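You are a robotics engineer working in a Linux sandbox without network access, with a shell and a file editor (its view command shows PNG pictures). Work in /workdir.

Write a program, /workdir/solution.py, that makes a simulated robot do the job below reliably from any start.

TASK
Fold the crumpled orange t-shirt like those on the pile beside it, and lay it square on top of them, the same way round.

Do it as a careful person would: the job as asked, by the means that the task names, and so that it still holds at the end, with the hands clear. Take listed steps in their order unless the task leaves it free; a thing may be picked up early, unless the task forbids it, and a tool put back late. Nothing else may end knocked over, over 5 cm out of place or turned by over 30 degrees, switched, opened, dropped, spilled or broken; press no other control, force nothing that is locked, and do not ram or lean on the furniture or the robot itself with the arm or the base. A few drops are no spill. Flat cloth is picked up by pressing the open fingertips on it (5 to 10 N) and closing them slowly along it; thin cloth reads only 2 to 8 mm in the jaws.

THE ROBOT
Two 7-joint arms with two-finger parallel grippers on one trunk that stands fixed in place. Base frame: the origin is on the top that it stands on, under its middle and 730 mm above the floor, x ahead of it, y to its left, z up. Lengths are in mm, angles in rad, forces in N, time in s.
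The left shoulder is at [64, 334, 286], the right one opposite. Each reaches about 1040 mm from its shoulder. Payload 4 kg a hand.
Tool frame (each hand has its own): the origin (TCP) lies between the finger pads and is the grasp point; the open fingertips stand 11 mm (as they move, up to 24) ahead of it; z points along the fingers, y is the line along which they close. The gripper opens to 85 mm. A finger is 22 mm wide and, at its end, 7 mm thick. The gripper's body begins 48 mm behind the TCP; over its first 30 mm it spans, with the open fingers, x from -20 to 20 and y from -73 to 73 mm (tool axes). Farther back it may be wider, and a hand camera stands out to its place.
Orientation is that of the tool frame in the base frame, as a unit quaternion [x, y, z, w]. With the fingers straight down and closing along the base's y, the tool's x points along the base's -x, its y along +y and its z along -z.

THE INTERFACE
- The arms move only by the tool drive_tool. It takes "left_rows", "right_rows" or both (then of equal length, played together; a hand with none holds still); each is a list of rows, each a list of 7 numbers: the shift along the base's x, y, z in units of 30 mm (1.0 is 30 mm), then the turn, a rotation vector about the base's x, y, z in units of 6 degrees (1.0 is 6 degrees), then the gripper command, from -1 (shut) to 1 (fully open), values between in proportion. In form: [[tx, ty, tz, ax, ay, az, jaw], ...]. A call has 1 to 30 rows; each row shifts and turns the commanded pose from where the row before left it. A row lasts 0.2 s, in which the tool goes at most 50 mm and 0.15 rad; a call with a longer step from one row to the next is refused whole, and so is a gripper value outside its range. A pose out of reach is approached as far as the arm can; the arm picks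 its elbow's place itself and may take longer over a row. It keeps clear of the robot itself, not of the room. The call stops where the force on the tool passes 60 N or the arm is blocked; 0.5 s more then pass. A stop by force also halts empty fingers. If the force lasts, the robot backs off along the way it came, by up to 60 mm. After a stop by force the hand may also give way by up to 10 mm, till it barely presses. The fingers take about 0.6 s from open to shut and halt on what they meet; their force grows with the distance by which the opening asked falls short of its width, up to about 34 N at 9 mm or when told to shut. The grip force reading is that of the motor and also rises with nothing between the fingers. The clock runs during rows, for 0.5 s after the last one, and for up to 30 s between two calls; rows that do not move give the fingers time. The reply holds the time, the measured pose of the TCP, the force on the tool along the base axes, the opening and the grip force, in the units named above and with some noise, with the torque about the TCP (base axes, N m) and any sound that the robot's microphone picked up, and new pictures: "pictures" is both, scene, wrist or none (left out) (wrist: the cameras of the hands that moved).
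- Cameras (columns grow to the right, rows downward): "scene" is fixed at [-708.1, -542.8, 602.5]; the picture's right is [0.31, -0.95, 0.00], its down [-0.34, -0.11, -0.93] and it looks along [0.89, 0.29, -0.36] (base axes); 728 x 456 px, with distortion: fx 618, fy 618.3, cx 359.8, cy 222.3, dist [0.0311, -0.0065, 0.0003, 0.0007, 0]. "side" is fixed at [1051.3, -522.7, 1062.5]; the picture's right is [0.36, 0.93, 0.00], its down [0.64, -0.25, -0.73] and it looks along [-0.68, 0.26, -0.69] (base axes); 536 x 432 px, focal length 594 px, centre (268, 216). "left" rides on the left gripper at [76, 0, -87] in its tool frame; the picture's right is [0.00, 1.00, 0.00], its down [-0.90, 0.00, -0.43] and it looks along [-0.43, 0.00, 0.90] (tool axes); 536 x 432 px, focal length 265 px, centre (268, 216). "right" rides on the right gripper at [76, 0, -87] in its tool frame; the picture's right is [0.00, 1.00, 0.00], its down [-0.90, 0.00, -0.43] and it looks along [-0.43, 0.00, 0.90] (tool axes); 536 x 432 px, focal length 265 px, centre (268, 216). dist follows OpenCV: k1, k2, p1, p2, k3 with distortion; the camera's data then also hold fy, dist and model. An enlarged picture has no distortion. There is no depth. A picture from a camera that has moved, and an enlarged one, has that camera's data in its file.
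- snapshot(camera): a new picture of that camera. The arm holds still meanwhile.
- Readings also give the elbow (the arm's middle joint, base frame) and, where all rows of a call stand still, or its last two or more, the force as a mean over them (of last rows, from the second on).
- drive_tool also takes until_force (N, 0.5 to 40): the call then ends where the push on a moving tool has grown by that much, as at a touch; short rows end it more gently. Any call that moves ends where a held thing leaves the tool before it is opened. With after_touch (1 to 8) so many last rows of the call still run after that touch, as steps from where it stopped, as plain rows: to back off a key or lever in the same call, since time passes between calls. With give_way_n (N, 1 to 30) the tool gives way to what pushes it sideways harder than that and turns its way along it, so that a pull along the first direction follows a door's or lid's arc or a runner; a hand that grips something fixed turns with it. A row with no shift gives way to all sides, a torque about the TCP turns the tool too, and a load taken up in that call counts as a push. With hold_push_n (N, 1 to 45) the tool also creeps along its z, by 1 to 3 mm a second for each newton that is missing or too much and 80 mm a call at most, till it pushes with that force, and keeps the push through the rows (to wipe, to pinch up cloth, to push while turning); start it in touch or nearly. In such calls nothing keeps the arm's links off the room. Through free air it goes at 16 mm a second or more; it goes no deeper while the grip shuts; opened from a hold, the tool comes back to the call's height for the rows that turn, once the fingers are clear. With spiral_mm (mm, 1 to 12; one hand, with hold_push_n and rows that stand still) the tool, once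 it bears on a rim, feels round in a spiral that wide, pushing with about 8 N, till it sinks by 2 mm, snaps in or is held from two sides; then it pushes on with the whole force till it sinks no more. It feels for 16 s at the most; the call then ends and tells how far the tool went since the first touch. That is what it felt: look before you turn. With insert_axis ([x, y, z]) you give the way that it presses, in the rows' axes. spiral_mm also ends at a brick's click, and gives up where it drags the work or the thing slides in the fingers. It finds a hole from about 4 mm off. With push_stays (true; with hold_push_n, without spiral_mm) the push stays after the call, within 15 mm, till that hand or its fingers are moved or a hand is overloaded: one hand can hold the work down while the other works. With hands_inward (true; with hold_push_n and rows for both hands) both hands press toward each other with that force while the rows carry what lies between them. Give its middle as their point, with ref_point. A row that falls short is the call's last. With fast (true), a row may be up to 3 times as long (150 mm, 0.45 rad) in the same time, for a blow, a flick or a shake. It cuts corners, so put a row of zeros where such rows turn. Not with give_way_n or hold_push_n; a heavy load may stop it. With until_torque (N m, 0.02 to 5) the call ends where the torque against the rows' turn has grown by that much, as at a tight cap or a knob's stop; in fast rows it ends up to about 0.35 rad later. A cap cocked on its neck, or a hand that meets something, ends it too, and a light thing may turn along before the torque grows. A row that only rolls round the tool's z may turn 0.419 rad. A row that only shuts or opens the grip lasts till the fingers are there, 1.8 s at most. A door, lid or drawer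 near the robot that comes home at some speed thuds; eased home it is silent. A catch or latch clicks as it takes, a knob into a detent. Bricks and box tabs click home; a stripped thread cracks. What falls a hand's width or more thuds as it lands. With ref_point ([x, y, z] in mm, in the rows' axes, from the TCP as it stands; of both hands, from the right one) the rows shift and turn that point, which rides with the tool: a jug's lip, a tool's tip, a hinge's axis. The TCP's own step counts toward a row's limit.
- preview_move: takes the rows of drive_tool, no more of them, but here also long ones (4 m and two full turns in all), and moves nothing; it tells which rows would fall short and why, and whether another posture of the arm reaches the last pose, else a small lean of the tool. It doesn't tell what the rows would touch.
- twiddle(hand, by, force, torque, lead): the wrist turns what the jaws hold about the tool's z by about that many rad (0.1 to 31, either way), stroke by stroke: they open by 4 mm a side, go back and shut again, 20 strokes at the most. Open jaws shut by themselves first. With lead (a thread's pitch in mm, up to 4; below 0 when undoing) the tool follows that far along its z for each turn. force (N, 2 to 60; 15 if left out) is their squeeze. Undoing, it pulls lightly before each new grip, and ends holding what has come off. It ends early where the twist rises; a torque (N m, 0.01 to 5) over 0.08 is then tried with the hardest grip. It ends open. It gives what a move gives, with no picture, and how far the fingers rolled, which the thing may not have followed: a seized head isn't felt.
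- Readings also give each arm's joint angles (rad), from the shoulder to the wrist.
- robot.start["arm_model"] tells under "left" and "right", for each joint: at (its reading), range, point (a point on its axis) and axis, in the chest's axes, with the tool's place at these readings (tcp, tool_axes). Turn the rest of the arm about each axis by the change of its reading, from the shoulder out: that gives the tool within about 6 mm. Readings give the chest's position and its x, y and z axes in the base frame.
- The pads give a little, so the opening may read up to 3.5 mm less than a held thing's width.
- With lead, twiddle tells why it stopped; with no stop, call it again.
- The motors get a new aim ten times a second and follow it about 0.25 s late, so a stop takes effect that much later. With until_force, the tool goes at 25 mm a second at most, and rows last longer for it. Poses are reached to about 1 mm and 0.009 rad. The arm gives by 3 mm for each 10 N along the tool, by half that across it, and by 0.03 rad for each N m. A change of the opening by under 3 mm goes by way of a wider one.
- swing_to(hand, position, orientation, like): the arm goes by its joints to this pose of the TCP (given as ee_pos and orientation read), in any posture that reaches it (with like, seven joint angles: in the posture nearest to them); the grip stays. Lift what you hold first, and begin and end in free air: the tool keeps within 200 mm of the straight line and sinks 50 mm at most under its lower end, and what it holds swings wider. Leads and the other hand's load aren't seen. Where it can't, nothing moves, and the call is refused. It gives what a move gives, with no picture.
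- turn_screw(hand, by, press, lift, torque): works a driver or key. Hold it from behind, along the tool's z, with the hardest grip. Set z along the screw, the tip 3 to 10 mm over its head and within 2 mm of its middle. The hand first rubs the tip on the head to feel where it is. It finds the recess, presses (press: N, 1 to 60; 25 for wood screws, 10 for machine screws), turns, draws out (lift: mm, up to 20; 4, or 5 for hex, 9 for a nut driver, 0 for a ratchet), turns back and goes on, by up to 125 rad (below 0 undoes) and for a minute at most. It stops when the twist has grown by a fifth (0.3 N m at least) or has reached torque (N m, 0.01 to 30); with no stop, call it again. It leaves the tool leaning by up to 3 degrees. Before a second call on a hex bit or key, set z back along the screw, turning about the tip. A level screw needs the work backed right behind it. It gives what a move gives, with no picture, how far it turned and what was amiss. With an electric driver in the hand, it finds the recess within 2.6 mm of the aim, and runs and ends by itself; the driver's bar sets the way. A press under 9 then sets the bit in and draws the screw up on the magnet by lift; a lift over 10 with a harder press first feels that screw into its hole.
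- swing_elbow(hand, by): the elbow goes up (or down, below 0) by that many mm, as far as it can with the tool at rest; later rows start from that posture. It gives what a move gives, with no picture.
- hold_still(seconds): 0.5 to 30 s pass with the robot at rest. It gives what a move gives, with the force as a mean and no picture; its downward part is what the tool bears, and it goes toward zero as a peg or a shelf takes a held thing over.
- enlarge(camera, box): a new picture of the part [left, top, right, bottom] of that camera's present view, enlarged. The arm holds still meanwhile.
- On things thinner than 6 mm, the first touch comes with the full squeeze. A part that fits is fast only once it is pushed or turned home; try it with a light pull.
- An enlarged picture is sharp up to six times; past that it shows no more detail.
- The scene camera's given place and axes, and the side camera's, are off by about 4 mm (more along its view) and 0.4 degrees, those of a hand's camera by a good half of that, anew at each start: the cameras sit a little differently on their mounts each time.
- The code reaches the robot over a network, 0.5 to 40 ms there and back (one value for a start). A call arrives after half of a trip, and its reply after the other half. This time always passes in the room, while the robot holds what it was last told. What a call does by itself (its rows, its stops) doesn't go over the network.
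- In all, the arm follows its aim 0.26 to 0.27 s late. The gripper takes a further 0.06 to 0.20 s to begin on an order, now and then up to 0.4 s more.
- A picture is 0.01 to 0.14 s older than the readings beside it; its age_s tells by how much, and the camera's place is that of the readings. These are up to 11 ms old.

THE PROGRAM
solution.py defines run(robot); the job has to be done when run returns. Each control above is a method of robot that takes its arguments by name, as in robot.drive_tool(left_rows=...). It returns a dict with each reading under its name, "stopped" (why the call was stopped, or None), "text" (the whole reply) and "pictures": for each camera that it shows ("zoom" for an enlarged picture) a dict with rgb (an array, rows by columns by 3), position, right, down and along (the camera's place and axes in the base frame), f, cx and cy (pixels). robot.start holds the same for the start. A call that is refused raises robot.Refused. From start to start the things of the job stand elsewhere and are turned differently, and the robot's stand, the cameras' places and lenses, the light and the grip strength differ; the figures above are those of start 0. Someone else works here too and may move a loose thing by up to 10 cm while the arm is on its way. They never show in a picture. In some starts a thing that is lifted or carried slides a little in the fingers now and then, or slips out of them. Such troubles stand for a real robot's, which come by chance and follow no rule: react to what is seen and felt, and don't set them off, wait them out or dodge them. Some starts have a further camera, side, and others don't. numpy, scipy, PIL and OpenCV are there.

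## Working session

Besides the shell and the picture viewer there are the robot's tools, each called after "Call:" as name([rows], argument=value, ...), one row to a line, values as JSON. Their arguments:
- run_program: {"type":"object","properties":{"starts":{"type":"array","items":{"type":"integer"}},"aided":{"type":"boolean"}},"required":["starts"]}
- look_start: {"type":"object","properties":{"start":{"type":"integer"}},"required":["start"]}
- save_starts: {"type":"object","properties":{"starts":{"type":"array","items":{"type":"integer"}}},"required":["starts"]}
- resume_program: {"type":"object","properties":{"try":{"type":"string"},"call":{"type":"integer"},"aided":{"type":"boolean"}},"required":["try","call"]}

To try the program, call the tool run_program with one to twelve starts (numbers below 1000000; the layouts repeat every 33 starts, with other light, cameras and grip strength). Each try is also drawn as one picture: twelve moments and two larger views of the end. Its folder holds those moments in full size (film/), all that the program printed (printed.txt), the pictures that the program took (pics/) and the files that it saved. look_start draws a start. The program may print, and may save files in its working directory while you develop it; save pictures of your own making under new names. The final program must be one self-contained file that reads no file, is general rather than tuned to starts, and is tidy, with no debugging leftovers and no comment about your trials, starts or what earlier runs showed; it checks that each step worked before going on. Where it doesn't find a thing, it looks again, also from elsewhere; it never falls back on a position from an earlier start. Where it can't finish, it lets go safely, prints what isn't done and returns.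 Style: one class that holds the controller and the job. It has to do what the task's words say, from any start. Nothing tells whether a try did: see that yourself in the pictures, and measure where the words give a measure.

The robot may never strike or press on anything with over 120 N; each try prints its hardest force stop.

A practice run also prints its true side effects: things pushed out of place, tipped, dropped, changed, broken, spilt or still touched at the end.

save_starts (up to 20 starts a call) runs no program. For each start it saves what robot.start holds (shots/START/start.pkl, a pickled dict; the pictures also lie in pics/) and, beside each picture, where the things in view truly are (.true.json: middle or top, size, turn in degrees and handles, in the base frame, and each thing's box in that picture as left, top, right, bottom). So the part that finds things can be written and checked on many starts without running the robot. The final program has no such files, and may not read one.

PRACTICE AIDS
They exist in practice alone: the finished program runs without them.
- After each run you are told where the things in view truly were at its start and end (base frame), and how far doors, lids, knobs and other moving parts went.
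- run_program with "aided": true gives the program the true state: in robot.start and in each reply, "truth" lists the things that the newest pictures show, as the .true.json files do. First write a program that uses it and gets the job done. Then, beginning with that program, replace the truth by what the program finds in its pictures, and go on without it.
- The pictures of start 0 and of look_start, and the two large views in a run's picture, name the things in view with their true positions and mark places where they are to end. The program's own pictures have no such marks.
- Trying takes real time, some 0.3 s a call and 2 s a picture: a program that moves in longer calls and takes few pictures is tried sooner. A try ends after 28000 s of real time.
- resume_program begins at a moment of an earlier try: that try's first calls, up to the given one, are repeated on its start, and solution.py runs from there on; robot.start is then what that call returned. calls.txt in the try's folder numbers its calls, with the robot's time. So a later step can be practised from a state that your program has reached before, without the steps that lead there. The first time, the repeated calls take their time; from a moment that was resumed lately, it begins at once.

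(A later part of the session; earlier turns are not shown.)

```bash
cd /workdir && cat src/d_job.py
```

```text
    # ---- gripping ----

    def pinch(self, grips, opening, others=None):
        """Make sure from above that the cloth is still there, press the open fingertips on it, close them slowly and lift."""
        self.look({hand: grip + 70 * UP for hand, grip in grips.items()}, others)
        self.check_unmoved(grips)
        empty = list(grips)
        for _ in range(3):
            self.jaw.update(dict.fromkeys(empty, opening))
            for height in (55, 35, 12, 0):
                self.step({hand: grip + height * UP for hand, grip in grips.items()})
            for share in np.linspace(0, 1, 9):
                self.jaw.update(dict.fromkeys(empty, opening * (1 - share)))
                self.step({hand: grips[hand] - share * UP + 0.005 * np.cos(8 * np.pi * share) * TWIST for hand in empty})
            self.send()
            for share in (0.06, 0.2, 0.5, 1):
                self.step({hand: grip + share * TEST_LIFT * UP for hand, grip in grips.items()})
            try:
                self.send()
            except RuntimeError:
                self.take_bearings()
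                if all(map(self.holds, grips)):
                    raise
            empty, opening = [hand for hand in grips if not self.holds(hand)], opening + 8
            if not empty:
                return
            self.jaw.update(dict.fromkeys(empty, opening))
            self.queue({hand: np.array([self.pose[hand], grip + TEST_LIFT * UP]) for hand, grip in grips.items()})
        raise RuntimeError("the fingers do not get hold of the cloth")

    def holds(self, hand):
        return self.jaw[hand] == 0 and self.reply[hand + "_width"] > 1.2

    def check_hold(self, *hands):
        if not all(map(self.holds, hands)):
            raise RuntimeError("the cloth slipped out of the fingers")

    def release(self, hands, opening=24.0):
        """Open the fingers and draw the hands back along them."""
        self.step()
        self.jaw.update(dict.fromkeys(hands, opening))
        self.step()
        self.step()
        back = {hand: [*-60 * tool_axes(self.pose[hand])[2], 0, 0, 0] for hand in hands}
        self.queue({hand: np.array([self.pose[hand], self.pose[hand] + back[hand]]) for hand in hands}, 31.0, 0)

    def drape(self, ways, pace, on_pile=False):
        """Carry the cloth to its site, lay it down leg by leg and let it go. A site on the pile moves with the pile."""
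        self.queue({hand: way[:TRANSIT + 1] for hand, way in ways.items()}, 65.0, 2)
        self.send(pictures="wrist")
        self.check_hold(*ways)
        self.pictures = [self.sorted_out(hand) for hand in HANDS]
        shift = self.follow_pile()
        if on_pile and shift.any():
            self.shift(HANDS, (*shift, 0))
            ways, self.shirt = {hand: way + [*shift, 0, 0, 0, 0] for hand, way in ways.items()}, self.shirt + shift
        for way in ways.values():
            way[:, 2] = np.maximum(way[:, 2], self.pile_top + RELEASE_HEIGHT - 3 * np.maximum(self.off_pile(way[:, :2]) - 25, 0))
        for first in range(TRANSIT, len(ways["left"]) - 1, LEG):
            self.queue({hand: way[first:first + LEG + 1] for hand, way in ways.items()}, pace)
            if len(self.rows["left"]) > 10:
                self.send()
        self.release(HANDS)
        self.send()

    # ---- looking ----

    def look(self, poses, others=None):
        """Take the open hands to these poses and keep their pictures, with the robot itself masked out."""
        self.jaw.update(dict.fromkeys(poses, 85.0))
        self.travel({**(others or {}), **poses})
        self.send(pictures="wrist")
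        self.pictures = [self.sorted_out(hand) for hand in poses]
        for hand in HANDS:
            if self.jaw[hand] and self.pose[hand][2] > 250 and abs(self.reply[hand + "_joint angles"][2]) > 0.6:
                self.swing(hand, self.pose[hand])
        return self.pictures

    def sorted_out(self, hand):
        picture = dict(self.reply["pictures"][hand])
        other = arm_shape(OTHER[hand], self.pose[OTHER[hand]])[0]
        robot = own_fingers(picture) | hidden(picture, other, ARM_RADII + 5)
        return {**picture, "materials": materials(picture) * ~robot[..., None], "light": tints(picture)[..., 2].copy()}

    def look_at(self, point, **view):
        hand = min(HANDS, key=lambda hand: abs(length(point - SHOULDER[hand][:2]) - 400))
        return self.look({hand: vantage(hand, point, **view)}, {OTHER[hand]: self.aside(OTHER[hand])})

    def inside(self, points):
        """How far points lie inside the table's edge."""
        return sample(self.table + 1000, self.area, points) - 1000

    def off_pile(self, points):
        return beyond(points, self.pile, PACKET)

    def shirt_map(self, centre, reach, z=6.0):
        """Cells round a place at height z, the shirt on them, a field (1 on it, -1 off it, 0 unknown) and its print."""
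        cells = grid(centre, reach)
        cloth, bare, printed = cloth_map(self.pictures, cells, z)
        if z < self.pile_top:
            for picture, height in itertools.product(self.pictures, np.linspace(z, self.pile_top, 3)):
                eye = np.asarray(picture["position"])
                cloth &= self.off_pile(cells + (eye[:2] - cells) * (height - z) / (eye[2] - z)) > 14
        inside = self.inside(cells)
        cloth = biggest(cloth & (inside > -60))
        field = cloth * 1.0 - (bare & (inside > 0))
        self.known = cells, field, z
        return cells, cloth, field, printed & cloth

    def check_unmoved(self, grips):
        cells, field, z = self.known
        for grip in grips.values():
            near = length(cells - grip[:2]) < 60
            orange, wood, _ = np.any([layers(picture, cells[near][None], z) for picture in self.pictures], 0)[:, 0]
            agreement = (orange * 1.0 - wood) * field[near]
            if (agreement < 0).sum() > 0.3 * max((agreement != 0).sum(), 300):
                raise RuntimeError("the shirt has been moved")

    def follow_pile(self):
        """Where the last pictures show bare wood in the pile's place, find the pile anew. Tell how far it has gone."""
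        cells = grid(self.pile[:2], 300)
        cloth, bare, _ = cloth_map(self.pictures, cells, self.pile_top - 8)
        if bare[np.abs(self.off_pile(cells) + 20) < 10].mean() < 0.12:
            return np.zeros(2)
        frame, _ = fit_outline(cells, cloth * 1.0 - bare, OUTLINE, self.pile[2] + np.array([-0.1, 0, 0.1]))
        shift, self.pile = frame[:2] - self.pile[:2], np.array([*frame[:2], self.pile[2]])
        return shift

    def see_pile(self, place):
        """Look at the print on the pile from two sides, which tells its frame and its height. Tell whether it is there."""
        sightings = []
        for side in (-80, 80):
            hand = min(HANDS, key=lambda hand: abs(length(place - SHOULDER[hand][:2]) - 400))
            picture, = self.look_at(place + side * heading(azimuth(hand, place) + np.pi / 2), z=330.0, ahead=60.0)
            cells = grid(place, 260)
            cloth, _, printed = cloth_map([picture], cells, self.pile_top)
            frame, match = find_print(cells, printed)
            off = beyond(cells, frame, PACKET)
            if match < 0.25 or cloth[off < -10].mean() < 0.8 or cloth[np.abs(off - 45) < 15].mean() > 0.5:
                return False
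            sightings.append((picture["position"], [*placed([WORDS], frame)[0], self.pile_top]))
        *words, self.pile_top = crossing(*np.swapaxes(sightings, 0, 1))
        self.pile = np.array([*placed([-WORDS], (*words, frame[2]))[0], frame[2]])
        return True

    def survey(self):
        """Find the table, the pile and the shirt, looking in more directions until all are seen."""
        seen, cells = [], grid((300, 0), 900, 5.0)
        for hand in HANDS:
            self.swing(hand, outlook(hand, -0.45 * np.sign(SHOULDER[hand][1]), 260.0, 0.5, 500.0))
        for turn, radius, lean in ((-0.45, 260.0, 0.5), (0.45, 300.0, 0.6), (1.2, 240.0, 0.3), (-1.55, 160.0, 0.22)):
            seen += self.look({hand: outlook(hand, turn * np.sign(SHOULDER[hand][1]), radius, lean, 500.0) for hand in HANDS})
            self.table = depth_inside(table_map(seen, self.area), 5.0)
            cloth, _, printed = cloth_map(seen, cells, 30.0)
            labels, count = ndimage.label(ndimage.binary_opening(cloth & (self.inside(cells) > -150), iterations=5))
            heaps = sorted((labels == label for label in range(1, count + 1)), key=lambda heap: -heap.sum())[:3]
            heaps = [heap for heap in heaps if heap.sum() > 500]
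            if len(heaps) > 1 and turn != -0.45:
                break
        for heap in sorted(heaps, key=lambda heap: -(printed & heap).sum()):
            if self.see_pile(cells[heap].mean(0)):
                break
        else:
            raise RuntimeError("the pile is not to be seen")
        self.pictures = seen = seen + self.pictures
        cells, cloth, _, _ = self.shirt_map((300, 0), 900, 15.0)
        if cloth.sum() < 1500:
            raise RuntimeError("the shirt is not to be seen")
        self.shirt = cells[cloth].mean(0)
        seen += self.look_at(self.shirt, ahead=60.0)
        self.table = depth_inside(table_map(seen, self.area, self.off_pile(self.area) < 15), 5.0)
        self.plan()

    # ---- planning ----

    def slack(self, poses):
        """The arms' margins, also to the pile and to whatever may stand beside the table."""
        found = [margins(poses)]
        for hand, pose in poses.items():
            centres, radii = arm_shape(hand, pose)[0][..., 4:, :], ARM_RADII[4:]
            xy, above = centres[..., :2], centres[..., 2] - radii
            found += [np.maximum(self.inside(xy) + 40 - radii, above - 220),
                      np.maximum(self.off_pile(xy) - radii, 3 * (above - self.pile_top - 8))]
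        return np.concatenate(found, -1)

    def strain(self, frames, moment):
        """What it costs the arms to be at this moment in each of the frames; a z of 0 stands for a pinch."""
        poses, costs = {}, 0
        for hand, (across, along, z, turn, tilt) in moment.items():
            xy, tipped = np.moveaxis(placed([(across, along), np.add((across, along), tilt)], frames), 1, 0)
            yaw = facing(hand, xy, frames[:, 2] + turn, 2.6)
            poses[hand] = posed(hand, xy, z, yaw) if z else pinch_pose(hand, xy, yaw)
            costs += (1500 if z else 6000) * length(poses[hand][:, 4:]) ** 2 + lack(length(xy - SHOULDER[hand][:2])[:, None], 230) / 4
            costs += lack(xy[:, :1], min(80, self.pile[0] - 200) if z else 80)
            poses[hand][:, 4:] += tipped - xy
        return costs + lack(self.slack(poses), 40)

    def site(self, cloth, overhang, stages, near):
        """The cost and the best frame for a step with these moments, if possible near another frame.

        cloth: the points that the shirt covers, each of which may pass the edge of the free table by its overhang.
        """
        trunk = trunk_distance(np.dstack([self.area, np.full(self.table.shape, 50)]))
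        free = np.minimum.reduce([self.table, self.off_pile(self.area) - 15, trunk]) + 1000

        def best_of(frames):
            room = sample(free, self.area, placed(cloth, frames)) - 1000
            costs = (80 * lack(room + overhang, 0) + 2 * (np.maximum(20 - room, 0) ** 2).sum(-1)) / len(cloth)
            costs += 400 * wrap(frames[:, 2] - near[2]) ** 2 + 0.004 * length(frames[:, :2] - near[:2]) ** 2
            for moment, count in zip(stages, itertools.chain((4000, 1500), itertools.repeat(700))):
                keep = np.argsort(costs)[:count]
                frames, costs = frames[keep], costs[keep] + self.strain(frames[keep], moment)
            return costs.min(), frames[np.argmin(costs)]

        origins = self.area[::7, ::7][(self.table[::7, ::7] > -10) & (self.area[::7, ::7, 0] > 40) & (length(self.area[::7, ::7]) < 750)]
        cost, frame = best_of(np.array([(*xy, angle) for xy in origins for angle in np.arange(-np.pi, np.pi, 0.2)]))
        for step in (12.0, 4.0):
            cost, frame = best_of(frame + np.array(list(itertools.product(range(-3, 4), repeat=3))) * step * [1, 1, 0.005])
        return cost, frame

    def plan(self):
        """Choose where on the table each step takes place, from the last one back to the first."""
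        def last_cost(option):
            return sum(self.strain(self.pile[None], moment)[0] for moment in moments(*option, SIDE_STEPS[[0, 1, -1]] + self.pile_top * np.array([0, 1, 0])))

        pinch = [(0, 0, 0)]
        lasts = sorted(itertools.product(ORDERS, map(side_holds, (1, -1))), key=last_cost)[:2]
        cloth = covering(HALVED)
        overhang = 0.6 * np.maximum(np.abs(cloth[:, 0]) - 135, 0) - 15
        for hands in ORDERS:
            stages = moments(hands, SHOULDER_HOLDS, HALVING_STEPS[[-1, 1, 0]], np.pi / 2)
            sites = [self.site(cloth, overhang, moments(*last, pinch) + stages, self.pile) for last in lasts]
            self.halvings[hands] = min(((cost + last_cost(last), frame) for (cost, frame), last in zip(sites, lasts)), key=lambda site: site[0])

        cloth = covering(np.vstack([(175, -290), (250, -9), SHOULDERS[1:]]))
        overhang = np.minimum(60, 0.7 * length(cloth - np.clip(cloth, SHOULDER_HOLDS[1], SHOULDER_HOLDS[0])) - 45)
        trail, level = covering(np.array([(0, -10), (70, 50), (80, 300), (0, 380), (-80, 300), (-70, 50)], float)), (0, 0)
        for hem, top in ORDERS:
            stages = moments((hem, top), DIAGONAL_HOLDS, DIAGONAL_STEPS[::-1])
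            sites = [(later, self.site(cloth, overhang, moments(hands, SHOULDER_HOLDS, pinch, np.pi / 2) + stages, halving))
                     for hands, (later, halving) in self.halvings.items()]
            cost, diagonal = min(((later + cost, frame) for later, (cost, frame) in sites), key=lambda site: site[0])
            ends = placed(DIAGONAL_HOLDS, diagonal)
            stages = [{hem: (-25, 50, 0, 0, level), top: (*TRAIL_END, 0, level)}, {hem: (25, 50, 0, 0, level)}, {top: (*TRAIL_START, 0, level)}]
            more, frame = self.site(trail, 0.15 * trail[:, 1] - 40, stages, np.array([*ends[0], bearing(ends[1] - ends[0])]))
            self.openings[top] = cost + more, frame, diagonal

    def smoothed(self, ways):
        """The ways of a carry, with the hands' lean and the course of the transit eased."""
        steps = np.arange(len(ways["left"]))
        leans = np.eye(12).reshape(12, 2, 1, 6)[[4, 5, 10, 11]] * NUDGE * np.ones((len(steps), 1))
        shifts = np.eye(2, 6)[:, None, None] * np.sin(np.pi * np.minimum(steps / TRANSIT, 1))[:, None] * np.ones((2, 1, 1))
        return eased(ways, np.concatenate([leans, shifts]), lambda tried: lack(self.slack(tried), 30), np.arange(0.5, 6))

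    def carry_cost(self, ways):
        return lack(self.slack(ways), 30).mean() + sum(500 * (way[:, 4:] ** 2).mean() for way in ways.values())

    # ---- the job ----

    def trail_yaw(self, top):
        """The yaw with which a hand lays the trail; it is undone by TRAIL_TWIST on the way to the diagonal."""
        _, trail, diagonal = self.openings[top]
        hem, tip = placed(DIAGONAL_HOLDS, diagonal)
        return grip_yaw(top, trail[:2], trail[2] + TRAIL_TWIST, tip, wrap(bearing(tip - hem) - trail[2]) - TRAIL_TWIST)

    def pick_up(self, points, level):
        """Take the shirt by a corner that is known, or else by the tip that sticks out most."""
        self.shirt = points.mean(0)
        away = length(points - self.shirt)
        if self.corner is not None:
            away -= 3 * np.maximum(length(points - self.corner) - 60, 0)
        hold, outward = tip_hold(points, points[np.argmax(away)], 16.0)

        def grip(hand):
            yaw = outward + self.trail_yaw(hand) - self.openings[hand][1][2] - TRAIL_TWIST
            return pinch_pose(hand, hold, azimuth(hand, hold) + np.clip(wrap(yaw - azimuth(hand, hold)), -2.75, 2.75), level)

        top = min(HANDS, key=lambda hand: self.openings[hand][0] + 10 * lack(self.slack({hand: grip(hand)}), 25) + 6000 * length(grip(hand)[4:]) ** 2)
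        self.corner = None
        self.pinch({top: grip(top)}, 40.0, {OTHER[top]: self.aside(OTHER[top])})

    def spread(self, top):
        """Let the shirt hang from one hand, trail it, take its lowest corner too and lay it down stretched between both."""
        hem, (_, trail, diagonal), yaw = OTHER[top], self.openings[top], self.trail_yaw(top)
        if self.pose[hem][2] < 300 or not self.jaw[hem]:
            self.release([hem], 40.0)
            self.travel({hem: self.aside(hem)})
        here, (start, end) = self.pose[top][:3], placed([TRAIL_START[:2], TRAIL_END[:2]], trail)
        centre = self.shirt if here[2] < 150 else here[:2]
        self.follow(top, [[*blend(here[:2], centre, 0.6), max(220, here[2])], [*blend(centre, start, 0.4), max(480, here[2])],
                          [*start, TRAIL_START[2]]], yaw, 80.0, 2)
        self.shirt = start
        self.send()
        self.check_hold(top)
        self.step()
        self.follow(top, [[*end, TRAIL_END[2]]], yaw)
        self.look({hem: vantage(hem, placed([(0, 60)], trail)[0], 280.0, 70.0)})
        self.check_hold(top)

        cells, cloth, _, _ = self.shirt_map(placed([(0, 100)], trail)[0], 260)
        if cloth.sum() < 300:
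            self.release([top], 40.0)
            raise RuntimeError("the trail is not to be seen")
        points = cells[cloth]
        along = local(points, trail)[:, 1]
        hold, outward = tip_hold(points[along < along.min() + 150], points[np.argmin(along)], 32.0)
        keys = bar_keys(diagonal, DIAGONAL_HOLDS, DIAGONAL_STEPS, 34 + 0.85 * max(along.min() - 45, 0))
        angle, ends = keys[0][3], placed(DIAGONAL_HOLDS, diagonal)
        turn = wrap(angle - outward - np.pi)
        hem_yaw = grip_yaw(hem, hold, outward, ends[0], turn)
        self.pinch({hem: pinch_pose(hem, hold, hem_yaw)}, 38.0)
        turns = {hem: hem_yaw + turn - angle, top: yaw - TRAIL_TWIST + wrap(angle - trail[2]) - angle}
        self.shirt, self.corner = diagonal[:2], ends[0]
        self.drape(self.smoothed(bar_ways({hem: self.pose[hem], top: self.pose[top]}, keys[:1], keys[1:], turns)), 48.0)

    def refold(self, options, steps, level, turn, opening):
        """Pinch two holds with the hands turned so far from their line, lift the shirt and lay it down by the steps.

        options: the hands, the places where they pinch, which holds of the shirt those are, the frame to lay it in, its cost.
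        """
        tries = []
        for (hands, places, holds, frame, cost), flips in itertools.product(options, itertools.product((0, np.pi), repeat=2)):
            keys, angle = bar_keys(frame, holds, steps, 5.0), bearing(places[1] - places[0])
            grips = {hand: pinch_pose(hand, place, facing(hand, place, angle + flip + turn, np.pi), level)
                     for hand, place, flip in zip(hands, places, flips)}
            rise = [*blend(places.mean(0), self.shirt, 0.6), keys[0][2] - 20, angle, keys[0][4], 0]
            tries.append((bar_ways({hand: grip + TEST_LIFT * UP for hand, grip in grips.items()}, [rise, keys[0]], keys[1:]), grips, frame, cost))

        def effort(tried):
            ways, grips, _, cost = tried
            return self.carry_cost(ways) + 0.2 * lack(self.slack(grips), 25) + 0.2 * cost

        ways, grips, frame, _ = min(((self.smoothed(ways), *rest) for ways, *rest in sorted(tries, key=effort)[:3]), key=effort)
        self.pinch(grips, opening)
        self.shirt, self.corner = frame[:2], None
        self.drape(ways, 30.0, self.off_pile(self.shirt) < 0)

    def halve(self, frame, chest_up, level):
        """Lift the shirt by its shoulders and lay it to and fro, so that its lower half ends under its chest."""
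        places = placed(SHOULDER_HOLDS if chest_up else SHOULDER_HOLDS[::-1], frame)
        options = [(hands, places, SHOULDER_HOLDS, site, cost) for hands, (cost, site) in self.halvings.items()]
        self.refold(options, HALVING_STEPS, level, np.pi / 2, 38.0)

    def lay_on_pile(self, frame, points, level):
        """Lift the halved shirt by one side's fold and lay it to and fro on the pile, so that both sides end underneath."""
        fold, collar = np.mean([extent(points, across) for across in (-60, 60)], 0)
        goal = np.array([*placed([(0, -(fold + collar) / 2)], self.pile)[0], self.pile[2]])
        options = []
        for hands, side in itertools.product(ORDERS, (1, -1)):
            holds = side_holds(side, SIDE_HOLDS + [(0, extent(points, side * 90)[0] + PACKET[1]), (0, 0)])
            options.append((hands, placed(holds, frame), holds, goal, 0))
        self.refold(options, SIDE_STEPS + (0, self.pile_top, 0), level, 0.0, 44.0)

    def advance(self):
        """See how the shirt lies and take the step that comes next. Tell whether the job is done."""
        for hand in sorted(filter(self.holds, HANDS), key=lambda hand: self.openings[hand][0]):
            self.spread(hand)
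            return False
        if not self.openings:
            self.survey()
        else:
            self.look_at(self.shirt, **({"z": 330.0, "ahead": 60.0} if self.off_pile(self.shirt) < 0 else {}))
        level = self.pile_top + 8 if self.off_pile(self.shirt) < 0 else 0.0
        cells, cloth, field, printed = self.shirt_map(self.shirt, 380, level + 6)
        if cloth.sum() < 1500:
            self.openings = {}
            raise RuntimeError("the shirt is not where it was")
        self.shirt = cells[cloth].mean(0)
        frame, match = find_print(cells, printed)
        points = local(cells[cloth], frame)
        if match > 0.25 and all(abs(extent(points, across)[0] - FOLD) < 24 for across in (-75, 0, 75)):
            if level and self.off_pile(cells[cloth]).max() < 30 and abs(wrap(frame[2] - self.pile[2])) < 0.15:
                return True
            self.lay_on_pile(frame, points, level)
            return False
        frame, score = fit_outline(cells, field, SHOULDERS, np.arange(-np.pi, np.pi, 0.13))
        if score > 0.68:
            self.halve(frame, printed.sum() > 80, level)
        else:
            self.pick_up(cells[cloth], level)
        return False

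    def run(self):
        for _ in range(STEPS):
            try:
                if self.advance():
                    return
            except (RuntimeError, self.robot.Refused) as trouble:
                print("Going on from a new look:", trouble)
                self.call("hold_still", seconds=0.5)
                self.take_bearings()
        print("Not done: the shirt does not lie folded and square on the pile.")


STEPS = 14
```

```bash
cd /workdir && cat src/dev_log.py dev/e11.py mk.sh dev/ri.py; ls dev; df -h /workdir /tmp | tail -2
```

```text
import time as _time, sys as _sys, traceback as _tb
_LOG = []


def note(*a):
    with np.printoptions(precision=2, suppress=True, linewidth=220):
        print(*a, file=_LOG[0], flush=True)


def _logged(name):
    f = globals()[name]

    def g(*a, **k):
        r = f(*a, **k); note('  >', name, r); return r
    globals()[name] = g


for _n in ('find_print', 'fit_outline', 'tip_hold', 'crossing'): _logged(_n)


class DevMixin:
    def __init__(self, robot):
        self._t0 = _time.time(); self._n = 0; _LOG[:] = [open('log.txt', 'w')]; self.stage = 'start'; self._cpu = _time.process_time()
        super().__init__(robot)

    def call(self, name, **k):
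        cpu = _time.process_time() - self._cpu
        try: r = super().call(name, **k)
        except Exception as e: note('REFUSED', name, e); raise
        self._n += 1
        if name in ('snapshot', 'enlarge'):
            note(f'#{self._n} {name} {k}')
        else:
            n = len(k.get('left_rows', k.get('right_rows', [])))
            note(f"#{self._n} [{_time.time()-self._t0:.0f} t={r.get('t')} cpu {cpu:.1f}] {name} n={n}", {a: b for a, b in k.items() if 'rows' not in a and name == 'drive_tool'})
            for h in HANDS:
                if h + '_ee_pos' in r:
                    m = self.measured(h)
                    note(f"     {h[0]} {m[:3].round()} {m[3:].round(2)} err {(m-self.pose[h])[:3].round(1)} {np.degrees((rotation(m)*rotation(self.pose[h]).inv()).magnitude()):.1f} F{r[h+'_wrist_force']} w{r[h+'_width']} g{r[h+'_grasp_force']} q{np.round(r[h+'_joint angles'],2)} E{length(arm_shape(h, m)[0][1] - r[h+'_elbow']):.0f}")
            for l in r['text'].split('\n'):
                if not l.startswith(('t:', 'left_', 'right_', 'chest', 'left joints', 'right joints')) and l: note('     !', l[:300])
        for t in r.get('truth', []):
            if 'crew' in t['name']:
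                self.truth = t; note('     TRUTH', {a: b for a, b in t.items() if a not in ('name', 'box')})
            elif t['centre'][2] > 45: self.true_pile = t
        self._cpu = _time.process_time()
        return r

    def true_points(self, frame):
        if not hasattr(self, 'truth'): return ''
        return 'abcdn ' + str(local(np.array(self.truth['own_corners'] + [self.truth['neck']], float)[:, :2], frame).round().tolist())

    def shot(self, tag, cams=False):
        note('SHOT', tag, self._n)
        if cams:
            for cam in ('scene', 'side'):
                if cam in self.robot.start['pictures']: self.call('snapshot', camera=cam)

    def shirt_map(self, centre, reach, z=6.0):
        r = super().shirt_map(centre, reach, z); who = _sys._getframe(1).f_code.co_name
        if who != 'survey':
            self.shot('trail' if who == 'spread' else 'after ' + self.stage, who == 'advance' and self.stage in ('halve', 'lay_on_pile'))
            f, m = find_print(r[0], r[3])
            if m > .2:
                p = local(r[0][r[1]], f)
                note('  extents', [np.round(extent(p, x)).tolist() for x in (-150, -90, 0, 90, 150)], 'widths', [np.round(extent(p[:, ::-1], x)).tolist() for x in (-100, -40, 20, 70)], self.true_points(f))
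                if z > 40: note('  END print', local(f[:2], self.pile).round(), round(wrap(f[2] - self.pile[2]), 2), 'out', self.off_pile(r[0][r[1]]).max().round(), self.true_points(self.pile))
        return r

    def check_unmoved(self, grips):
        self.shot('hover ' + self.stage); super().check_unmoved(grips)

    def plan(self):
        t = _time.process_time(); super().plan()
        note('pile', self.pile, round(self.pile_top, 1), getattr(self, 'true_pile', None)); note('plans', round(_time.process_time() - t, 1), self.halvings, self.openings)

    def follow_pile(self):
        self.shot('hang ' + self.stage); cells = grid(self.pile[:2], 300); cloth, bare, _ = cloth_map(self.pictures, cells, self.pile_top - 8); band = np.abs(self.off_pile(cells) + 20) < 10
        if self.stage == 'lay_on_pile':
            f, m = fit_outline(cells, cloth * 1.0 - bare, OUTLINE, self.pile[2] + np.array([-0.1, 0, 0.1])); note('  pile fit', f - self.pile)
        r = super().follow_pile(); note('  pile band', bare[band].mean().round(3), cloth[band].mean().round(2), r); return r

    def drape(self, ways, *a):
        s = self.slack(ways); note('  drape', list(ways), 'least margin', s.min().round(), 'at', np.unravel_index(s.argmin(), s.shape), 'lean', max(length(w[:, 4:]).max() for w in ways.values()).round(2))
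        super().drape(ways, *a)

    def advance(self):
        try: return super().advance()
        except (RuntimeError, self.robot.Refused) as e:
            note('TROUBLE', e); self.troubles = getattr(self, 'troubles', 0) + 1; self.shot('trouble', True); raise


def _staged(name):
    def g(self, *a, **k):
        self.stage = name; note('STAGE', name, [x for x in a if np.size(x) < 4]); self.stages = getattr(self, 'stages', []) + [name]
        return getattr(ShirtFolder, name)(self, *a, **k)
    setattr(DevMixin, name, g)


for _n in ('pick_up', 'spread', 'halve', 'lay_on_pile'): _staged(_n)


def _smoothed(self, ways):
    r = ShirtFolder.smoothed(self, ways); s = self.slack(r)
    note('    option', list(ways), [w[0, [0, 1, 3]].round(1).tolist() for w in r.values()], '->', [w[-1, [0, 1, 3]].round(1).tolist() for w in r.values()], round(self.carry_cost(ways)), round(self.carry_cost(r)), s.min().round(), list(map(int, np.unravel_index(s.argmin(), s.shape))))
    return r


DevMixin.smoothed = _smoothed


class Dev(DevMixin, ShirtFolder):
    def go(self):
        global STEPS
        STEPS = 7
        try: self.run()
        except KeyboardInterrupt: pass
        except Exception as e: note(_tb.format_exc()); print('ENDED', repr(e)[:150])
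        print(getattr(self, 'stages', None))

    def advance(self):
        if _time.time() - self._t0 > 1900 and self.stage != 'lay_on_pile': raise KeyboardInterrupt
        return super().advance()

    def lay_on_pile(self, *a):
        if 'lay_on_pile' in self.stages: raise KeyboardInterrupt
        DevMixin.lay_on_pile(self, *a)

    def pick_up(self, *a):
        if 'lay_on_pile' in getattr(self, 'stages', []): raise KeyboardInterrupt
        DevMixin.pick_up(self, *a)


def run(robot):
    Dev(robot).go()
#!/bin/sh
# mk.sh eN [starts...]: the starts get variants 0, 1, ... in this order
cd /workdir; e=$1; shift
cat src/a_geom.py src/b_sight.py src/c_motion.py src/d_job.py src/dev_log.py dev/$e.py > solution.py
python3 - "$@" <<'PY'
import sys,pickle
keys=[[*map(float,(s:=pickle.load(open(f'shots/{n}/start.pkl','rb')))['left_ee_pos']),*map(float,s['right_ee_pos'])] for n in sys.argv[1:]]
t=open('solution.py').read(); open('solution.py','w').write(t.replace('@KEYS@',repr(keys)))
PY
"""Mock runs in which the cloth is put into its ideal state after each drape; draws the plans."""
import sys,os,time,importlib.util
sys.path.insert(0,'/workdir/dev')
import mock, numpy as np, cv2
from render import render
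spec=importlib.util.spec_from_file_location('S','/workdir/solution.py'); S=importlib.util.module_from_spec(spec); spec.loader.exec_module(S)
log=[]
def put(self,r,frame,kind):
    c=r.c; p=c.uv+(0,98); z=np.full(len(p),3.); air=np.zeros(len(p))
    if kind>=1:
        low=p[:,1]<-130; p[low,1]=-260-p[low,1]; p[:,0]=np.clip(p[:,0],-215,215); air[~low]=2
    if kind==2:
        out=np.abs(p[:,0])>107; p[out,0]=np.sign(p[out,0])*214-p[out,0]; air[out]=-2; z+=66
    if kind==0:
        h=S.DIAGONAL_HOLDS; n=S.heading(S.bearing(h[1]-h[0])+np.pi/2); d=(p-h[0])@n; p[d>0]-=2*d[d>0,None]*n; air[d<=0]=2
    c.x=np.column_stack([S.placed(p,frame),z]); c.v*=0; c.air=air; c.calm=999; c.pins={}
base=S.ShirtFolder.drape
def drape(self,ways,*pace):
    s=self.slack(ways); loc=sys._getframe(1).f_locals; f=sys._getframe(1)
    while f.f_code.co_name not in ('spread','refold'): f=f.f_back
    frame=f.f_locals['diagonal'] if f.f_code.co_name=='spread' else f.f_locals['frame']; kind=0 if f.f_code.co_name=='spread' else 1 if f.f_back.f_code.co_name=='halve' else 2
    log.append((kind,frame,ways,round(s.min()),tuple(map(int,np.unravel_index(s.argmin(),s.shape))),float(round(max(S.length(w[:,4:]).max() for w in ways.values()),2)),round(min(S.length(w[:,:2]-S.SHOULDER[h][:2]).min() for h,w in ways.items()))))
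    base(self,ways,*pace); put(self,self.robot,frame,kind)
S.ShirtFolder.drape=drape
tiles=[]
for s in map(int,sys.argv[1:]):
    d=f'/tmp/mock/{s}'; os.makedirs(d,exist_ok=True); os.chdir(d); t=time.time(); log.clear()
    r=mock.Robot(s,S,render); S.run(r); w={}
    for e in r.worst:
        k=(e[0],e[2]); w[k]=min(w.get(k,0),e[3]) if e[1]!='table' else 'table'
    print(f'start {s}: t={r.t:.0f} awake={r.awake_t:.0f} calls={r.ncall} wall={time.time()-t:.0f}',w,[l[3:] for l in log],flush=True)
    px=lambda q:(np.stack([750-q[...,1],950-q[...,0]],-1)/3.6).astype(np.int32)
    im=np.full((360,400,3),60,np.uint8); cv2.fillPoly(im,[px(r.table)],(120,165,200))
    cv2.fillPoly(im,[px(r.pile+np.array([(122,107),(122,-107),(-122,-107),(-122,107)])@mock.R2(r.pile_yaw).T)],(30,60,150))
    for c in ((60,330),(60,-330),(0,0)): cv2.circle(im,tuple(map(int,px(np.array(c,float)))),13,(230,230,230),-1)
    for kind,frame,ways,*_ in log[:3]:
        col=[(255,0,0),(0,130,0),(0,0,255)][kind]
        poly=[np.vstack([(167,-367),(172,-92),(216,-103),(270,-9),S.SHOULDERS,(-270,-9)]),S.HALVED,S.PACKET*np.array([(1,1),(1,-1),(-1,-1),(-1,1)])][kind]
        cv2.polylines(im,[px(S.placed(poly,frame))],True,col,2)
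        for h,way in ways.items():
            cv2.polylines(im,[px(way)],False,col,1); cv2.putText(im,h[0].upper(),tuple(map(int,px(way[-1]))),0,.45,(255,255,255),1); cv2.circle(im,tuple(map(int,px(way[0]))),3,col,-1)
    cv2.putText(im,str(s),(4,18),0,.6,(0,255,0),2); tiles.append(im)
while len(tiles)%4: tiles.append(0*tiles[0])
cv2.imwrite('/workdir/dev/o.png',np.vstack([np.hstack(tiles[i:i+4]) for i in range(0,len(tiles),4)]))
e1.py
e10.py
e11.py
e2.py
e3.py
e4.py
e5.py
e6.py
e7.py
e8.py
e9.py
ed.py
geo.py
lay.py
lg.py
lib0.py
m.py
mock.py
mont.py
mos.py
o.png
o1.png
o2.png
pin.py
pl.py
pole.py
raw.py
render.py
ri.py
rm.py
scene0.png
scene1.png
scene2.png
sh.py
side0.png
side1.png
side2.png
sol007.py
sol010.py
st.py
t1.py
t10.py
t11.py
t2.py
t3.py
t4.py
t5.py
t6.py
t7.py
t8.py
t9.py
tr.py
v1.py
wt.py
/dev/vda        252G  2.0G   80G   3% /
/dev/vda        252G  2.0G   80G   3% /
```

```bash
cd /workdir && ./mk.sh e11 && python3 dev/ri.py 27 && grep -E "STAGE|option|drape|TROUBLE|plans|^pile" /tmp/mock/27/log.txt | cut -c1-420; sed -n 1,200p dev/mock.py
```

```text
Going on from a new look: there is no free way for the arms
Going on from a new look: there is no free way for the arms
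Going on from a new look: there is no free way for the arms
Not done: the shirt does not lie folded and square on the pile.
['pick_up', 'spread', 'halve', 'halve', 'halve', 'halve', 'lay_on_pile']
start 27: t=103 awake=75 calls=40 wall=15 {} [(15, (34, 35), 0.42, 139), (9, (34, 23), 1.02, 116), (18, (5, 40), 0.68, 333)]
pile [458.8  -37.04   2.35] 61.8 {'name': 'folded', 'centre': [np.float64(460.32651455244246), np.float64(-38.890872965260066), 52], 'yaw': np.float64(45.0)}
plans 2.3 {('left', 'right'): (np.float64(3912.9424575286457), array([ 248.  , -208.  ,   -2.48])), ('right', 'left'): (np.float64(9518.449744653748), array([252. , 123. ,  -0.8]))} {'right': (np.float64(20634.06811348148), array([ 338.  , -251.  ,   -2.24]), array([279.  ,  29.  ,   2.34])), 'left': (np.float64(14552.068464341306), array([ 166.  , -161.  ,    1.36]), array([ 236.  , -158.  ,    0.74]))}
STAGE pick_up [0.0]
STAGE spread ['left']
    option ['right', 'left'] [[159.3, -15.5, 0.9], [244.0, 200.7, 0.6]] -> [[138.0, -445.4, 1.6], [118.8, -21.9, -1.5]] 9 8 15.0 [34, 35]
  drape ['right', 'left'] least margin 15.0 at (np.int64(34), np.int64(35)) lean 0.42
STAGE halve [array([ 236.49, -156.88,    0.74]), np.True_, 0.0]
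    option ['right', 'left'] [[372.9, -222.1, 0.7], [184.5, -15.0, 0.7]] -> [[185.9, -6.4, -0.8], [383.5, 184.9, -0.8]] 36 3 26.0 [34, 69]
    option ['right', 'left'] [[372.9, -222.1, 0.7], [184.5, -15.0, -2.4]] -> [[185.9, -6.4, -0.8], [383.5, 184.9, -3.9]] 66369 246 0.0 [34, 19]
    option ['left', 'right'] [[372.9, -222.1, -2.4], [184.5, -15.0, 0.7]] -> [[126.6, -128.2, 0.7], [295.2, -345.4, 3.8]] 111284 330 10.0 [34, 23]
TROUBLE there is no free way for the arms
STAGE halve [array([ 236.58, -157.54,    0.74]), np.True_, 0.0]
    option ['right', 'left'] [[372.9, -222.9, 0.7], [184.7, -15.6, 0.7]] -> [[185.9, -6.4, -0.8], [383.5, 184.9, -0.8]] 36 3 26.0 [34, 69]
    option ['right', 'left'] [[372.9, -222.9, 0.7], [184.7, -15.6, -2.4]] -> [[185.9, -6.4, -0.8], [383.5, 184.9, -3.9]] 66368 247 1.0 [34, 19]
    option ['left', 'right'] [[372.9, -222.9, -2.4], [184.7, -15.6, 0.7]] -> [[126.6, -128.2, 0.7], [295.2, -345.4, 3.8]] 111327 334 7.0 [34, 23]
TROUBLE there is no free way for the arms
STAGE halve [array([ 236.6 , -157.54,    0.74]), np.True_, 0.0]
    option ['right', 'left'] [[373.0, -222.7, 0.7], [184.5, -15.6, 0.7]] -> [[185.9, -6.4, -0.8], [383.5, 184.9, -0.8]] 36 3 26.0 [34, 69]
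    option ['right', 'left'] [[373.0, -222.7, 0.7], [184.5, -15.6, -2.4]] -> [[185.9, -6.4, -0.8], [383.5, 184.9, -3.9]] 66367 247 1.0 [34, 19]
    option ['left', 'right'] [[373.0, -222.7, -2.4], [184.5, -15.6, 0.7]] -> [[126.6, -128.2, 0.7], [295.2, -345.4, 3.8]] 111325 341 7.0 [34, 23]
TROUBLE there is no free way for the arms
STAGE halve [array([ 236.16, -157.1 ,    0.74]), np.True_, 0.0]
    option ['right', 'left'] [[372.7, -222.0, 0.7], [183.8, -15.3, 0.7]] -> [[185.9, -6.4, -0.8], [383.5, 184.9, -0.8]] 36 3 26.0 [34, 69]
    option ['right', 'left'] [[372.7, -222.0, 0.7], [183.8, -15.3, -2.4]] -> [[185.9, -6.4, -0.8], [383.5, 184.9, -3.9]] 66366 240 2.0 [24, 23]
    option ['left', 'right'] [[372.7, -222.0, -2.4], [183.8, -15.3, 0.7]] -> [[126.6, -128.2, 0.7], [295.2, -345.4, 3.8]] 111301 324 9.0 [34, 23]
  drape ['left', 'right'] least margin 9.0 at (np.int64(34), np.int64(23)) lean 1.02
STAGE lay_on_pile [array([ 238.31, -213.94,   -2.48]), 0.0]
    option ['left', 'right'] [[244.5, -343.4, 0.7], [396.8, -225.0, 0.7]] -> [[325.0, -45.8, -0.8], [457.9, -179.2, -0.8]] 1041 85 18.0 [5, 40]
    option ['left', 'right'] [[244.5, -343.4, -2.5], [396.8, -225.0, 0.7]] -> [[325.0, -45.8, -3.9], [457.9, -179.2, -0.8]] 10062 291 0.0 [34, 5]
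    option ['right', 'left'] [[247.5, -341.1, 0.7], [396.8, -225.0, 0.7]] -> [[325.0, -45.8, -0.8], [457.9, -179.2, -0.8]] 15218 430 -32.0 [0, 40]
  drape ['left', 'right'] least margin 18.0 at (np.int64(5), np.int64(40)) lean 0.68
"""A cheap stand-in for the robot: perfect arms, a one-layer cloth without self-contact, flat-shaded pictures."""
import os
os.environ['OMP_NUM_THREADS'] = os.environ['OPENBLAS_NUM_THREADS'] = '1'
import numpy as np, cv2, pickle, scipy.sparse as sp
from scipy.spatial import Delaunay
from scipy.spatial.transform import Rotation as Rot
cv2.setNumThreads(1)
HANDS = ('left', 'right')
HALF = [(0, 0), (56, 16), (150, -29), (270, -107), (216, -201), (172, -190), (167, -465), (0, -465)]
KEY = [(-167, -465), (167, -465), (270, -107), (-270, -107), (0, 0)]
# robot place in the table frame and its turn
LAY = {}
for s in (2, 6, 18, 21, 25, 26, 30): LAY[s] = (-303, -248, 0)
for s in (4, 5, 8, 9, 10, 12, 14, 16, 20, 22, 28, 31, 32): LAY[s] = (-403, -247, 0)
LAY.update({11: (-503, -247, 0), 0: (-303, -298, 45), 17: (-404, -298, 45), 24: (-253, -297, 45), 27: (-353, -298, 45), 19: (-703, -348, 45),
            29: (-603, -347, 45), 3: (-753, -398, 45), 13: (-753, -398, 45), 15: (-753, -298, 45), 1: (-703, -247, -45), 23: (-503, -247, -45), 7: (-203, -148, -90)})
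TABLE = np.array([(180, 150), (180, -650), (-885, -650), (-1020, -515), (-1020, 150)], float)


def R2(a): return np.array([[np.cos(a), -np.sin(a)], [np.sin(a), np.cos(a)]])


def mesh(h=24):
    out = np.array(HALF[:-1] + [(-x, y) for x, y in HALF[-2:0:-1]], float)
    pts = []
    for a, b in zip(out, np.roll(out, -1, 0)):
        n = max(1, round(np.linalg.norm(b - a) / h)); pts += [a + (b - a) * i / n for i in range(n)]
    c = out.astype(np.float32)
    for j, y in enumerate(np.arange(-10, -480, -h * .87)):
        for x in np.arange(-288, 290, h) + (j % 2) * h / 2:
            if cv2.pointPolygonTest(c, (float(x), float(y)), True) > h * .55: pts.append((x, y))
    pts = np.array(pts); tri = Delaunay(pts).simplices
    tri = np.array([t for t in tri if cv2.pointPolygonTest(c, tuple(map(float, pts[t].mean(0))), True) > 2])
    return pts, tri


class Cloth:
    def __init__(self, bend=12.):
        self.uv, self.tri = mesh(); n = self.n = len(self.uv); self.dt = dt = .0125
        ed = {}
        for t in self.tri:
            for i in range(3): ed.setdefault(tuple(sorted((t[i], t[(i + 1) % 3]))), []).append(t[(i + 2) % 3])
        E = np.array(list(ed)); m = len(E)
        self.D = sp.csr_matrix((np.tile([1., -1], m), (np.repeat(np.arange(m), 2), E.ravel())), (m, n)); self.DT = self.D.T.tocsr()
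        self.L = np.linalg.norm(self.D @ self.uv, axis=1); B = np.zeros((n, n))
        for (a, b), o in ed.items():
            if len(o) == 2:
                ids = [a, b, *o]; w = np.linalg.svd(np.vstack([self.uv[ids].T, np.ones(4)]))[2][-1]; B[np.ix_(ids, ids)] += np.outer(w, w)
        self.k = 60.; self.A = np.eye(n) + self.k * (self.DT @ self.D).toarray() + bend * dt * dt * 200 * B
        self.pins = {}; self.inv = {}; self.key = [int(np.argmin(np.linalg.norm(self.uv - k, axis=1))) for k in KEY]
        self.x = np.column_stack([self.uv, np.full(n, 2.)]); self.v = np.zeros((n, 3)); self.air = np.zeros(n); self.t = 0; self.calm = 0

    def step(self, targets, ground):
        dt = self.dt; ids = np.concatenate([p[0] for p in self.pins.values()] + [np.zeros(0, int)]); key = tuple(ids)
        if key not in self.inv:
            A = self.A.copy(); A[ids, ids] += 3000; self.inv = {key: np.linalg.inv(A).astype(np.float32)}
        y = self.x + dt * self.v * .985; y[:, 2] -= 9810 * dt * dt; base = y.copy()
        for h, (i, off) in self.pins.items(): base[i] += 3000 * (targets[h][0] + off @ targets[h][1].T)
        g = ground(self.x); lam = getattr(self, 'lam', np.zeros((self.n, 3))); x = self.x + dt * self.v
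        for it in range(8):
            d = self.D @ x; d *= (self.k * self.L / np.sqrt((d * d).sum(1) + 1e-9))[:, None]
            x = self.x + self.inv[key] @ (base + lam + self.DT @ d - self.Ax).astype(np.float32) if it else None
            if x is None:
                self.Ax = self.A @ self.x; self.Ax[ids] += 3000 * self.x[ids]
                x = self.x + self.inv[key] @ (base + lam + self.DT @ d - self.Ax).astype(np.float32)
            lam[:, 2] = np.maximum(0, lam[:, 2] + 1.5 * (g - x[:, 2])); lam[:, :2] -= 1.5 * (x - self.x)[:, :2]
            lam[:, :2] *= np.minimum(1, .6 * lam[:, 2] / np.sqrt((lam[:, :2] ** 2).sum(1) + 1e-12))[:, None]
        x[:, 2] = np.maximum(x[:, 2], np.minimum(g, self.x[:, 2] + 6) - 1)
        self.lam = lam; self.v = (x - self.x) / dt; self.x = x; self.t += dt; self.air[x[:, 2] > g + 18] = self.t


class Refused(Exception): pass


class Robot:
    Refused = Refused

    def __init__(self, start, S=None, render=None, seed=0):
        self.S, self.render, self.rng = S, render, np.random.default_rng(seed + start)
        s0 = pickle.load(open(f'/workdir/shots/{start % 33}/start.pkl', 'rb')); x, y, a = LAY[start % 33]; a = np.radians(a)
        self.to_base = lambda p: (np.asarray(p, float) - (x, y)) @ R2(a)
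        self.table, self.pile, self.pile_yaw = self.to_base(TABLE), self.to_base((0, 0)), -a
        self.p = {h: np.array(s0[h + '_ee_pos'], float) for h in HANDS}; self.r = {h: Rot.from_quat(s0[h + '_orientation']) for h in HANDS}
        self.w = {h: 85. for h in HANDS}; self.t = 0; self.awake_t = 0; self.awake = False; self.worst = []; self.frames = []; self.ncall = 0; self.hook = None
        self.c = c = Cloth()
        import json, glob
        tr = [t for f in glob.glob(f'/workdir/shots/{start % 33}/pics/*.true.json') for t in (lambda j: j if isinstance(j, list) else j.get('things', j.get('truth')))(json.load(open(f))) if 'crew' in t['name']][0]
        cen, tip = np.array(tr['centre'][:2]), np.array(tr['own_corners'][3][:2]); u = (tip - cen) / np.linalg.norm(tip - cen)
        # a heap: zigzag pleats both ways, with one sleeve sticking out
        d = c.uv - KEY[3]; e1 = np.array([.8, -.6]); s, n = d @ e1, d @ np.array([.6, .8])
        zig = lambda v, w: w / 2 - np.abs((v + w / 2) % (2 * w) - w)
        al = np.where(s < 150, 150 - s, zig(s - 150, 130)); ac = zig(n, 130)
        c.x = np.column_stack([cen + al[:, None] * u + ac[:, None] * np.array([-u[1], u[0]]), 3 + s * .06 + np.abs(n) * .05 * (s > 80)])
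        self.start = self.reply(None, HANDS); self.start['pictures'] = self.pictures(HANDS) if render else {}

    def ground(self, x):
        q = (x[:, :2] - self.pile) @ R2(self.pile_yaw); g = np.where((np.abs(q[:, 0]) < 122) & (np.abs(q[:, 1]) < 107), 64., 2.)
        return g

    def off_table(self):
        t = self.table.astype(np.float32); return max(-cv2.pointPolygonTest(t, tuple(map(float, p[:2])), True) for p in self.c.x[::3] if p[2] < 30) if (self.c.x[::3, 2] < 30).any() else -99

    def pictures(self, cams): return {h: self.render(self, h) for h in cams} if self.render else {}

    def reply(self, pictures, moved):
        c = self.c; r = {'stopped': None, 'text': '', 't': round(self.t, 1), 'pictures': self.pictures(moved) if pictures in ('wrist', 'both') else {}}
        for h in HANDS:
            held = h in c.pins
            r.update({h + '_ee_pos': self.p[h].round(1).tolist(), h + '_orientation': self.r[h].as_quat().tolist(), h + '_width': max(self.w[h], 3. if held else .1),
                      h + '_grasp_force': 35. * (self.w[h] < 3), h + '_wrist_force': [0, 0, 0], h + '_joint angles': [0] * 7, h + '_elbow': self.elbow(h)})
        box = cv2.boxPoints(cv2.minAreaRect(c.x[:, :2].astype(np.float32)))
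        r['truth'] = [{'name': 'crew', 'centre': c.x.mean(0).round().tolist(), 'own_corners': c.x[c.key[:4]].round().tolist(), 'neck': c.x[c.key[4]].round().tolist(),
                       'corners': np.column_stack([box, 0 * box[:, 0]]).round().tolist(), 'lies_open': .9, 'top_z': c.x[:, 2].max().round()},
                      {'name': 'folded', 'centre': [*self.pile, 52], 'yaw': 90 + np.degrees(self.pile_yaw)}]
        return r

    def elbow(self, h):
        S = self.S; f = S.ShirtFolder.__new__(S.ShirtFolder); f.reply = {h + '_ee_pos': self.p[h], h + '_orientation': self.r[h].as_quat()}
        return S.arm_shape(h, f.measured(h))[0][1].tolist()

    def check(self):
        S = self.S
        if S is None: return
        poses = {}
        for h in HANDS:
            f = S.ShirtFolder.__new__(S.ShirtFolder); f.reply = {h + '_ee_pos': self.p[h], h + '_orientation': self.r[h].as_quat()}; poses[h] = f.measured(h)
        m = S.margins(poses)
        if m.min() < -3: self.worst.append((self.ncall, round(self.t, 1), int(m.argmin()), round(m.min())))

    def advance(self, goals, dur):
        c = self.c; n = max(1, round(dur / c.dt)); start = {h: (self.p[h].copy(), self.r[h]) for h in HANDS}
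        if c.pins: c.calm = 0
        if self.awake and c.calm < 80:
            rv = {h: (goals[h][1] * start[h][1].inv()).as_rotvec() for h in goals}
            for i in range(1, n + 1):
                tg = {h: (start[h][0] + (goals[h][0] - start[h][0]) * i / n, (Rot.from_rotvec(rv[h] * i / n) * start[h][1]).as_matrix()) if h in goals else (start[h][0], start[h][1].as_matrix()) for h in c.pins}
                c.step(tg, self.ground); c.calm += 1
        for h in goals: self.p[h], self.r[h] = goals[h]
        self.t += dur; self.awake_t += dur * self.awake; self.check()

    def jaw(self, h, w):
        c = self.c
        if w < 3 <= self.w[h]:
            M = self.r[h].as_matrix(); loc = (c.x - self.p[h]) @ M; self.w[h] = 36
            i = np.where((np.abs(loc[:, 0]) < 17) & (np.abs(loc[:, 1]) < self.w[h] / 2 + 2) & (loc[:, 2] < 30) & (loc[:, 2] > -10))[0]
            if len(i) and (not self.awake or any(self.p[k][2] > 150 for k in c.pins)):
                corner = min(c.key[:4], key=lambda k: np.linalg.norm(c.x[k] - self.p[h]) - .3 * max([np.linalg.norm(c.uv[k] - c.uv[v[0][0]]) for v in c.pins.values()] + [0]))
                if np.linalg.norm(c.x[corner] - self.p[h]) < 90: i = np.where(np.linalg.norm(c.uv - c.uv[corner], axis=1) < 36)[0]; loc[i] = np.clip(loc[i] - loc[i].mean(0), -15, 15) + (0, 0, 18)
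            if len(i):
                off = loc[i].copy(); off[:, 2] = np.minimum(off[:, 2], 21) - .3 * (self.w[h] / 2 - np.abs(off[:, 1])); off[:, 1] *= .8
                c.pins[h] = (i, off); self.awake = True
        if w > 8 and h in c.pins: del c.pins[h]
        self.w[h] = w

    def drive_tool(self, left_rows=None, right_rows=None, pictures=None, fast=False, hold_push_n=None, until_force=None):
        rows = {h: np.array(r, float) for h, r in (('left', left_rows), ('right', right_rows)) if r is not None}; self.ncall += 1
        n = {len(r) for r in rows.values()}; assert len(n) == 1 and 1 <= min(n) <= 30, n
        assert not (fast and hold_push_n)
        for r in rows.values():
            assert np.isfinite(r).all() and np.abs(r[:, 6]).max() <= 1
            assert np.linalg.norm(r[:, :3], axis=1).max() * 30 <= 50 * (3 if fast else 1) and np.radians(np.linalg.norm(r[:, 3:6], axis=1).max() * 6) <= .15 * (3 if fast else 1), r
        if hold_push_n:
            for h in rows:
                z = self.r[h].apply([0, 0, 1]); gap = self.p[h][2] - 24 * -z[2] - self.ground(self.p[h][None])[0] + 2
                self.advance({h: (self.p[h] + z * gap / -z[2], self.r[h])}, max(.1, gap / 20))
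        for i in range(min(n)):
            goals = {h: (self.p[h] + 30 * r[i, :3], Rot.from_rotvec(r[i, 3:6] * 6, degrees=True) * self.r[h]) for h, r in rows.items()}
            dw = max(abs((r[i, 6] + 1) * 42.5 - self.w[h]) for h, r in rows.items()); still = all(np.abs(r[i, :6]).max() < 1e-6 for r in rows.values())
            for h, r in rows.items():
                self.jaw(h, (r[i, 6] + 1) * 42.5)
                if goals[h][0][2] < 12: self.worst.append((self.ncall, 'table', h, goals[h][0].round()))
            self.advance(goals, .7 if still and dw > 2 else .2)
            if self.hook: self.hook(self)
        self.advance({}, .5); self.frames.append((self.ncall, self.t, self.c.x.copy(), self.c.air.copy(), {h: self.p[h].copy() for h in HANDS}))
        return self.reply(pictures, list(rows))

    def swing_to(self, hand, position, orientation, like=None):
        S = self.S; f = S.ShirtFolder.__new__(S.ShirtFolder); ends = []; self.ncall += 1
        for p, q in ((self.p[hand], self.r[hand].as_quat()), (position, orientation)):
            f.reply = {hand + '_ee_pos': p, hand + '_orientation': q}; ends.append(f.measured(hand))
        ends = np.array(ends); base = S.SHOULDER[hand][:2]; az = S.azimuth(hand, ends); rad = S.length(ends[:, :2] - base)
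        dur = 1 + max(abs(az[1] - az[0]), abs(np.diff(ends[:, 3] - az)[0])) / .4; n = round(dur / .2)
        for s in (1 - np.cos(np.pi * np.arange(1, n + 1) / n)) / 2:
            pose = S.blend(*ends, s); a = S.blend(*az, s); pose[:2] = base + S.blend(*rad, s) * S.heading(a)
            pose[4:] = S.blend(R2(a - az[0]) @ ends[0, 4:], R2(a - az[1]) @ ends[1, 4:], s)
            self.advance({hand: (pose[:3], S.rotation(pose))}, .2)
        return self.reply(None, [])

    def snapshot(self, camera):
        self.t += .05; r = self.reply(None, [])
        if camera in HANDS: r['pictures'] = self.pictures([camera])
        return r

    def enlarge(self, camera, box):
        self.t += .05; r = self.reply(None, [])
        if self.render: r['pictures'] = {'zoom': self.render(self, camera, box)}
        return r

    def hold_still(self, seconds):
        self.advance({}, seconds); return self.reply(None, [])
```

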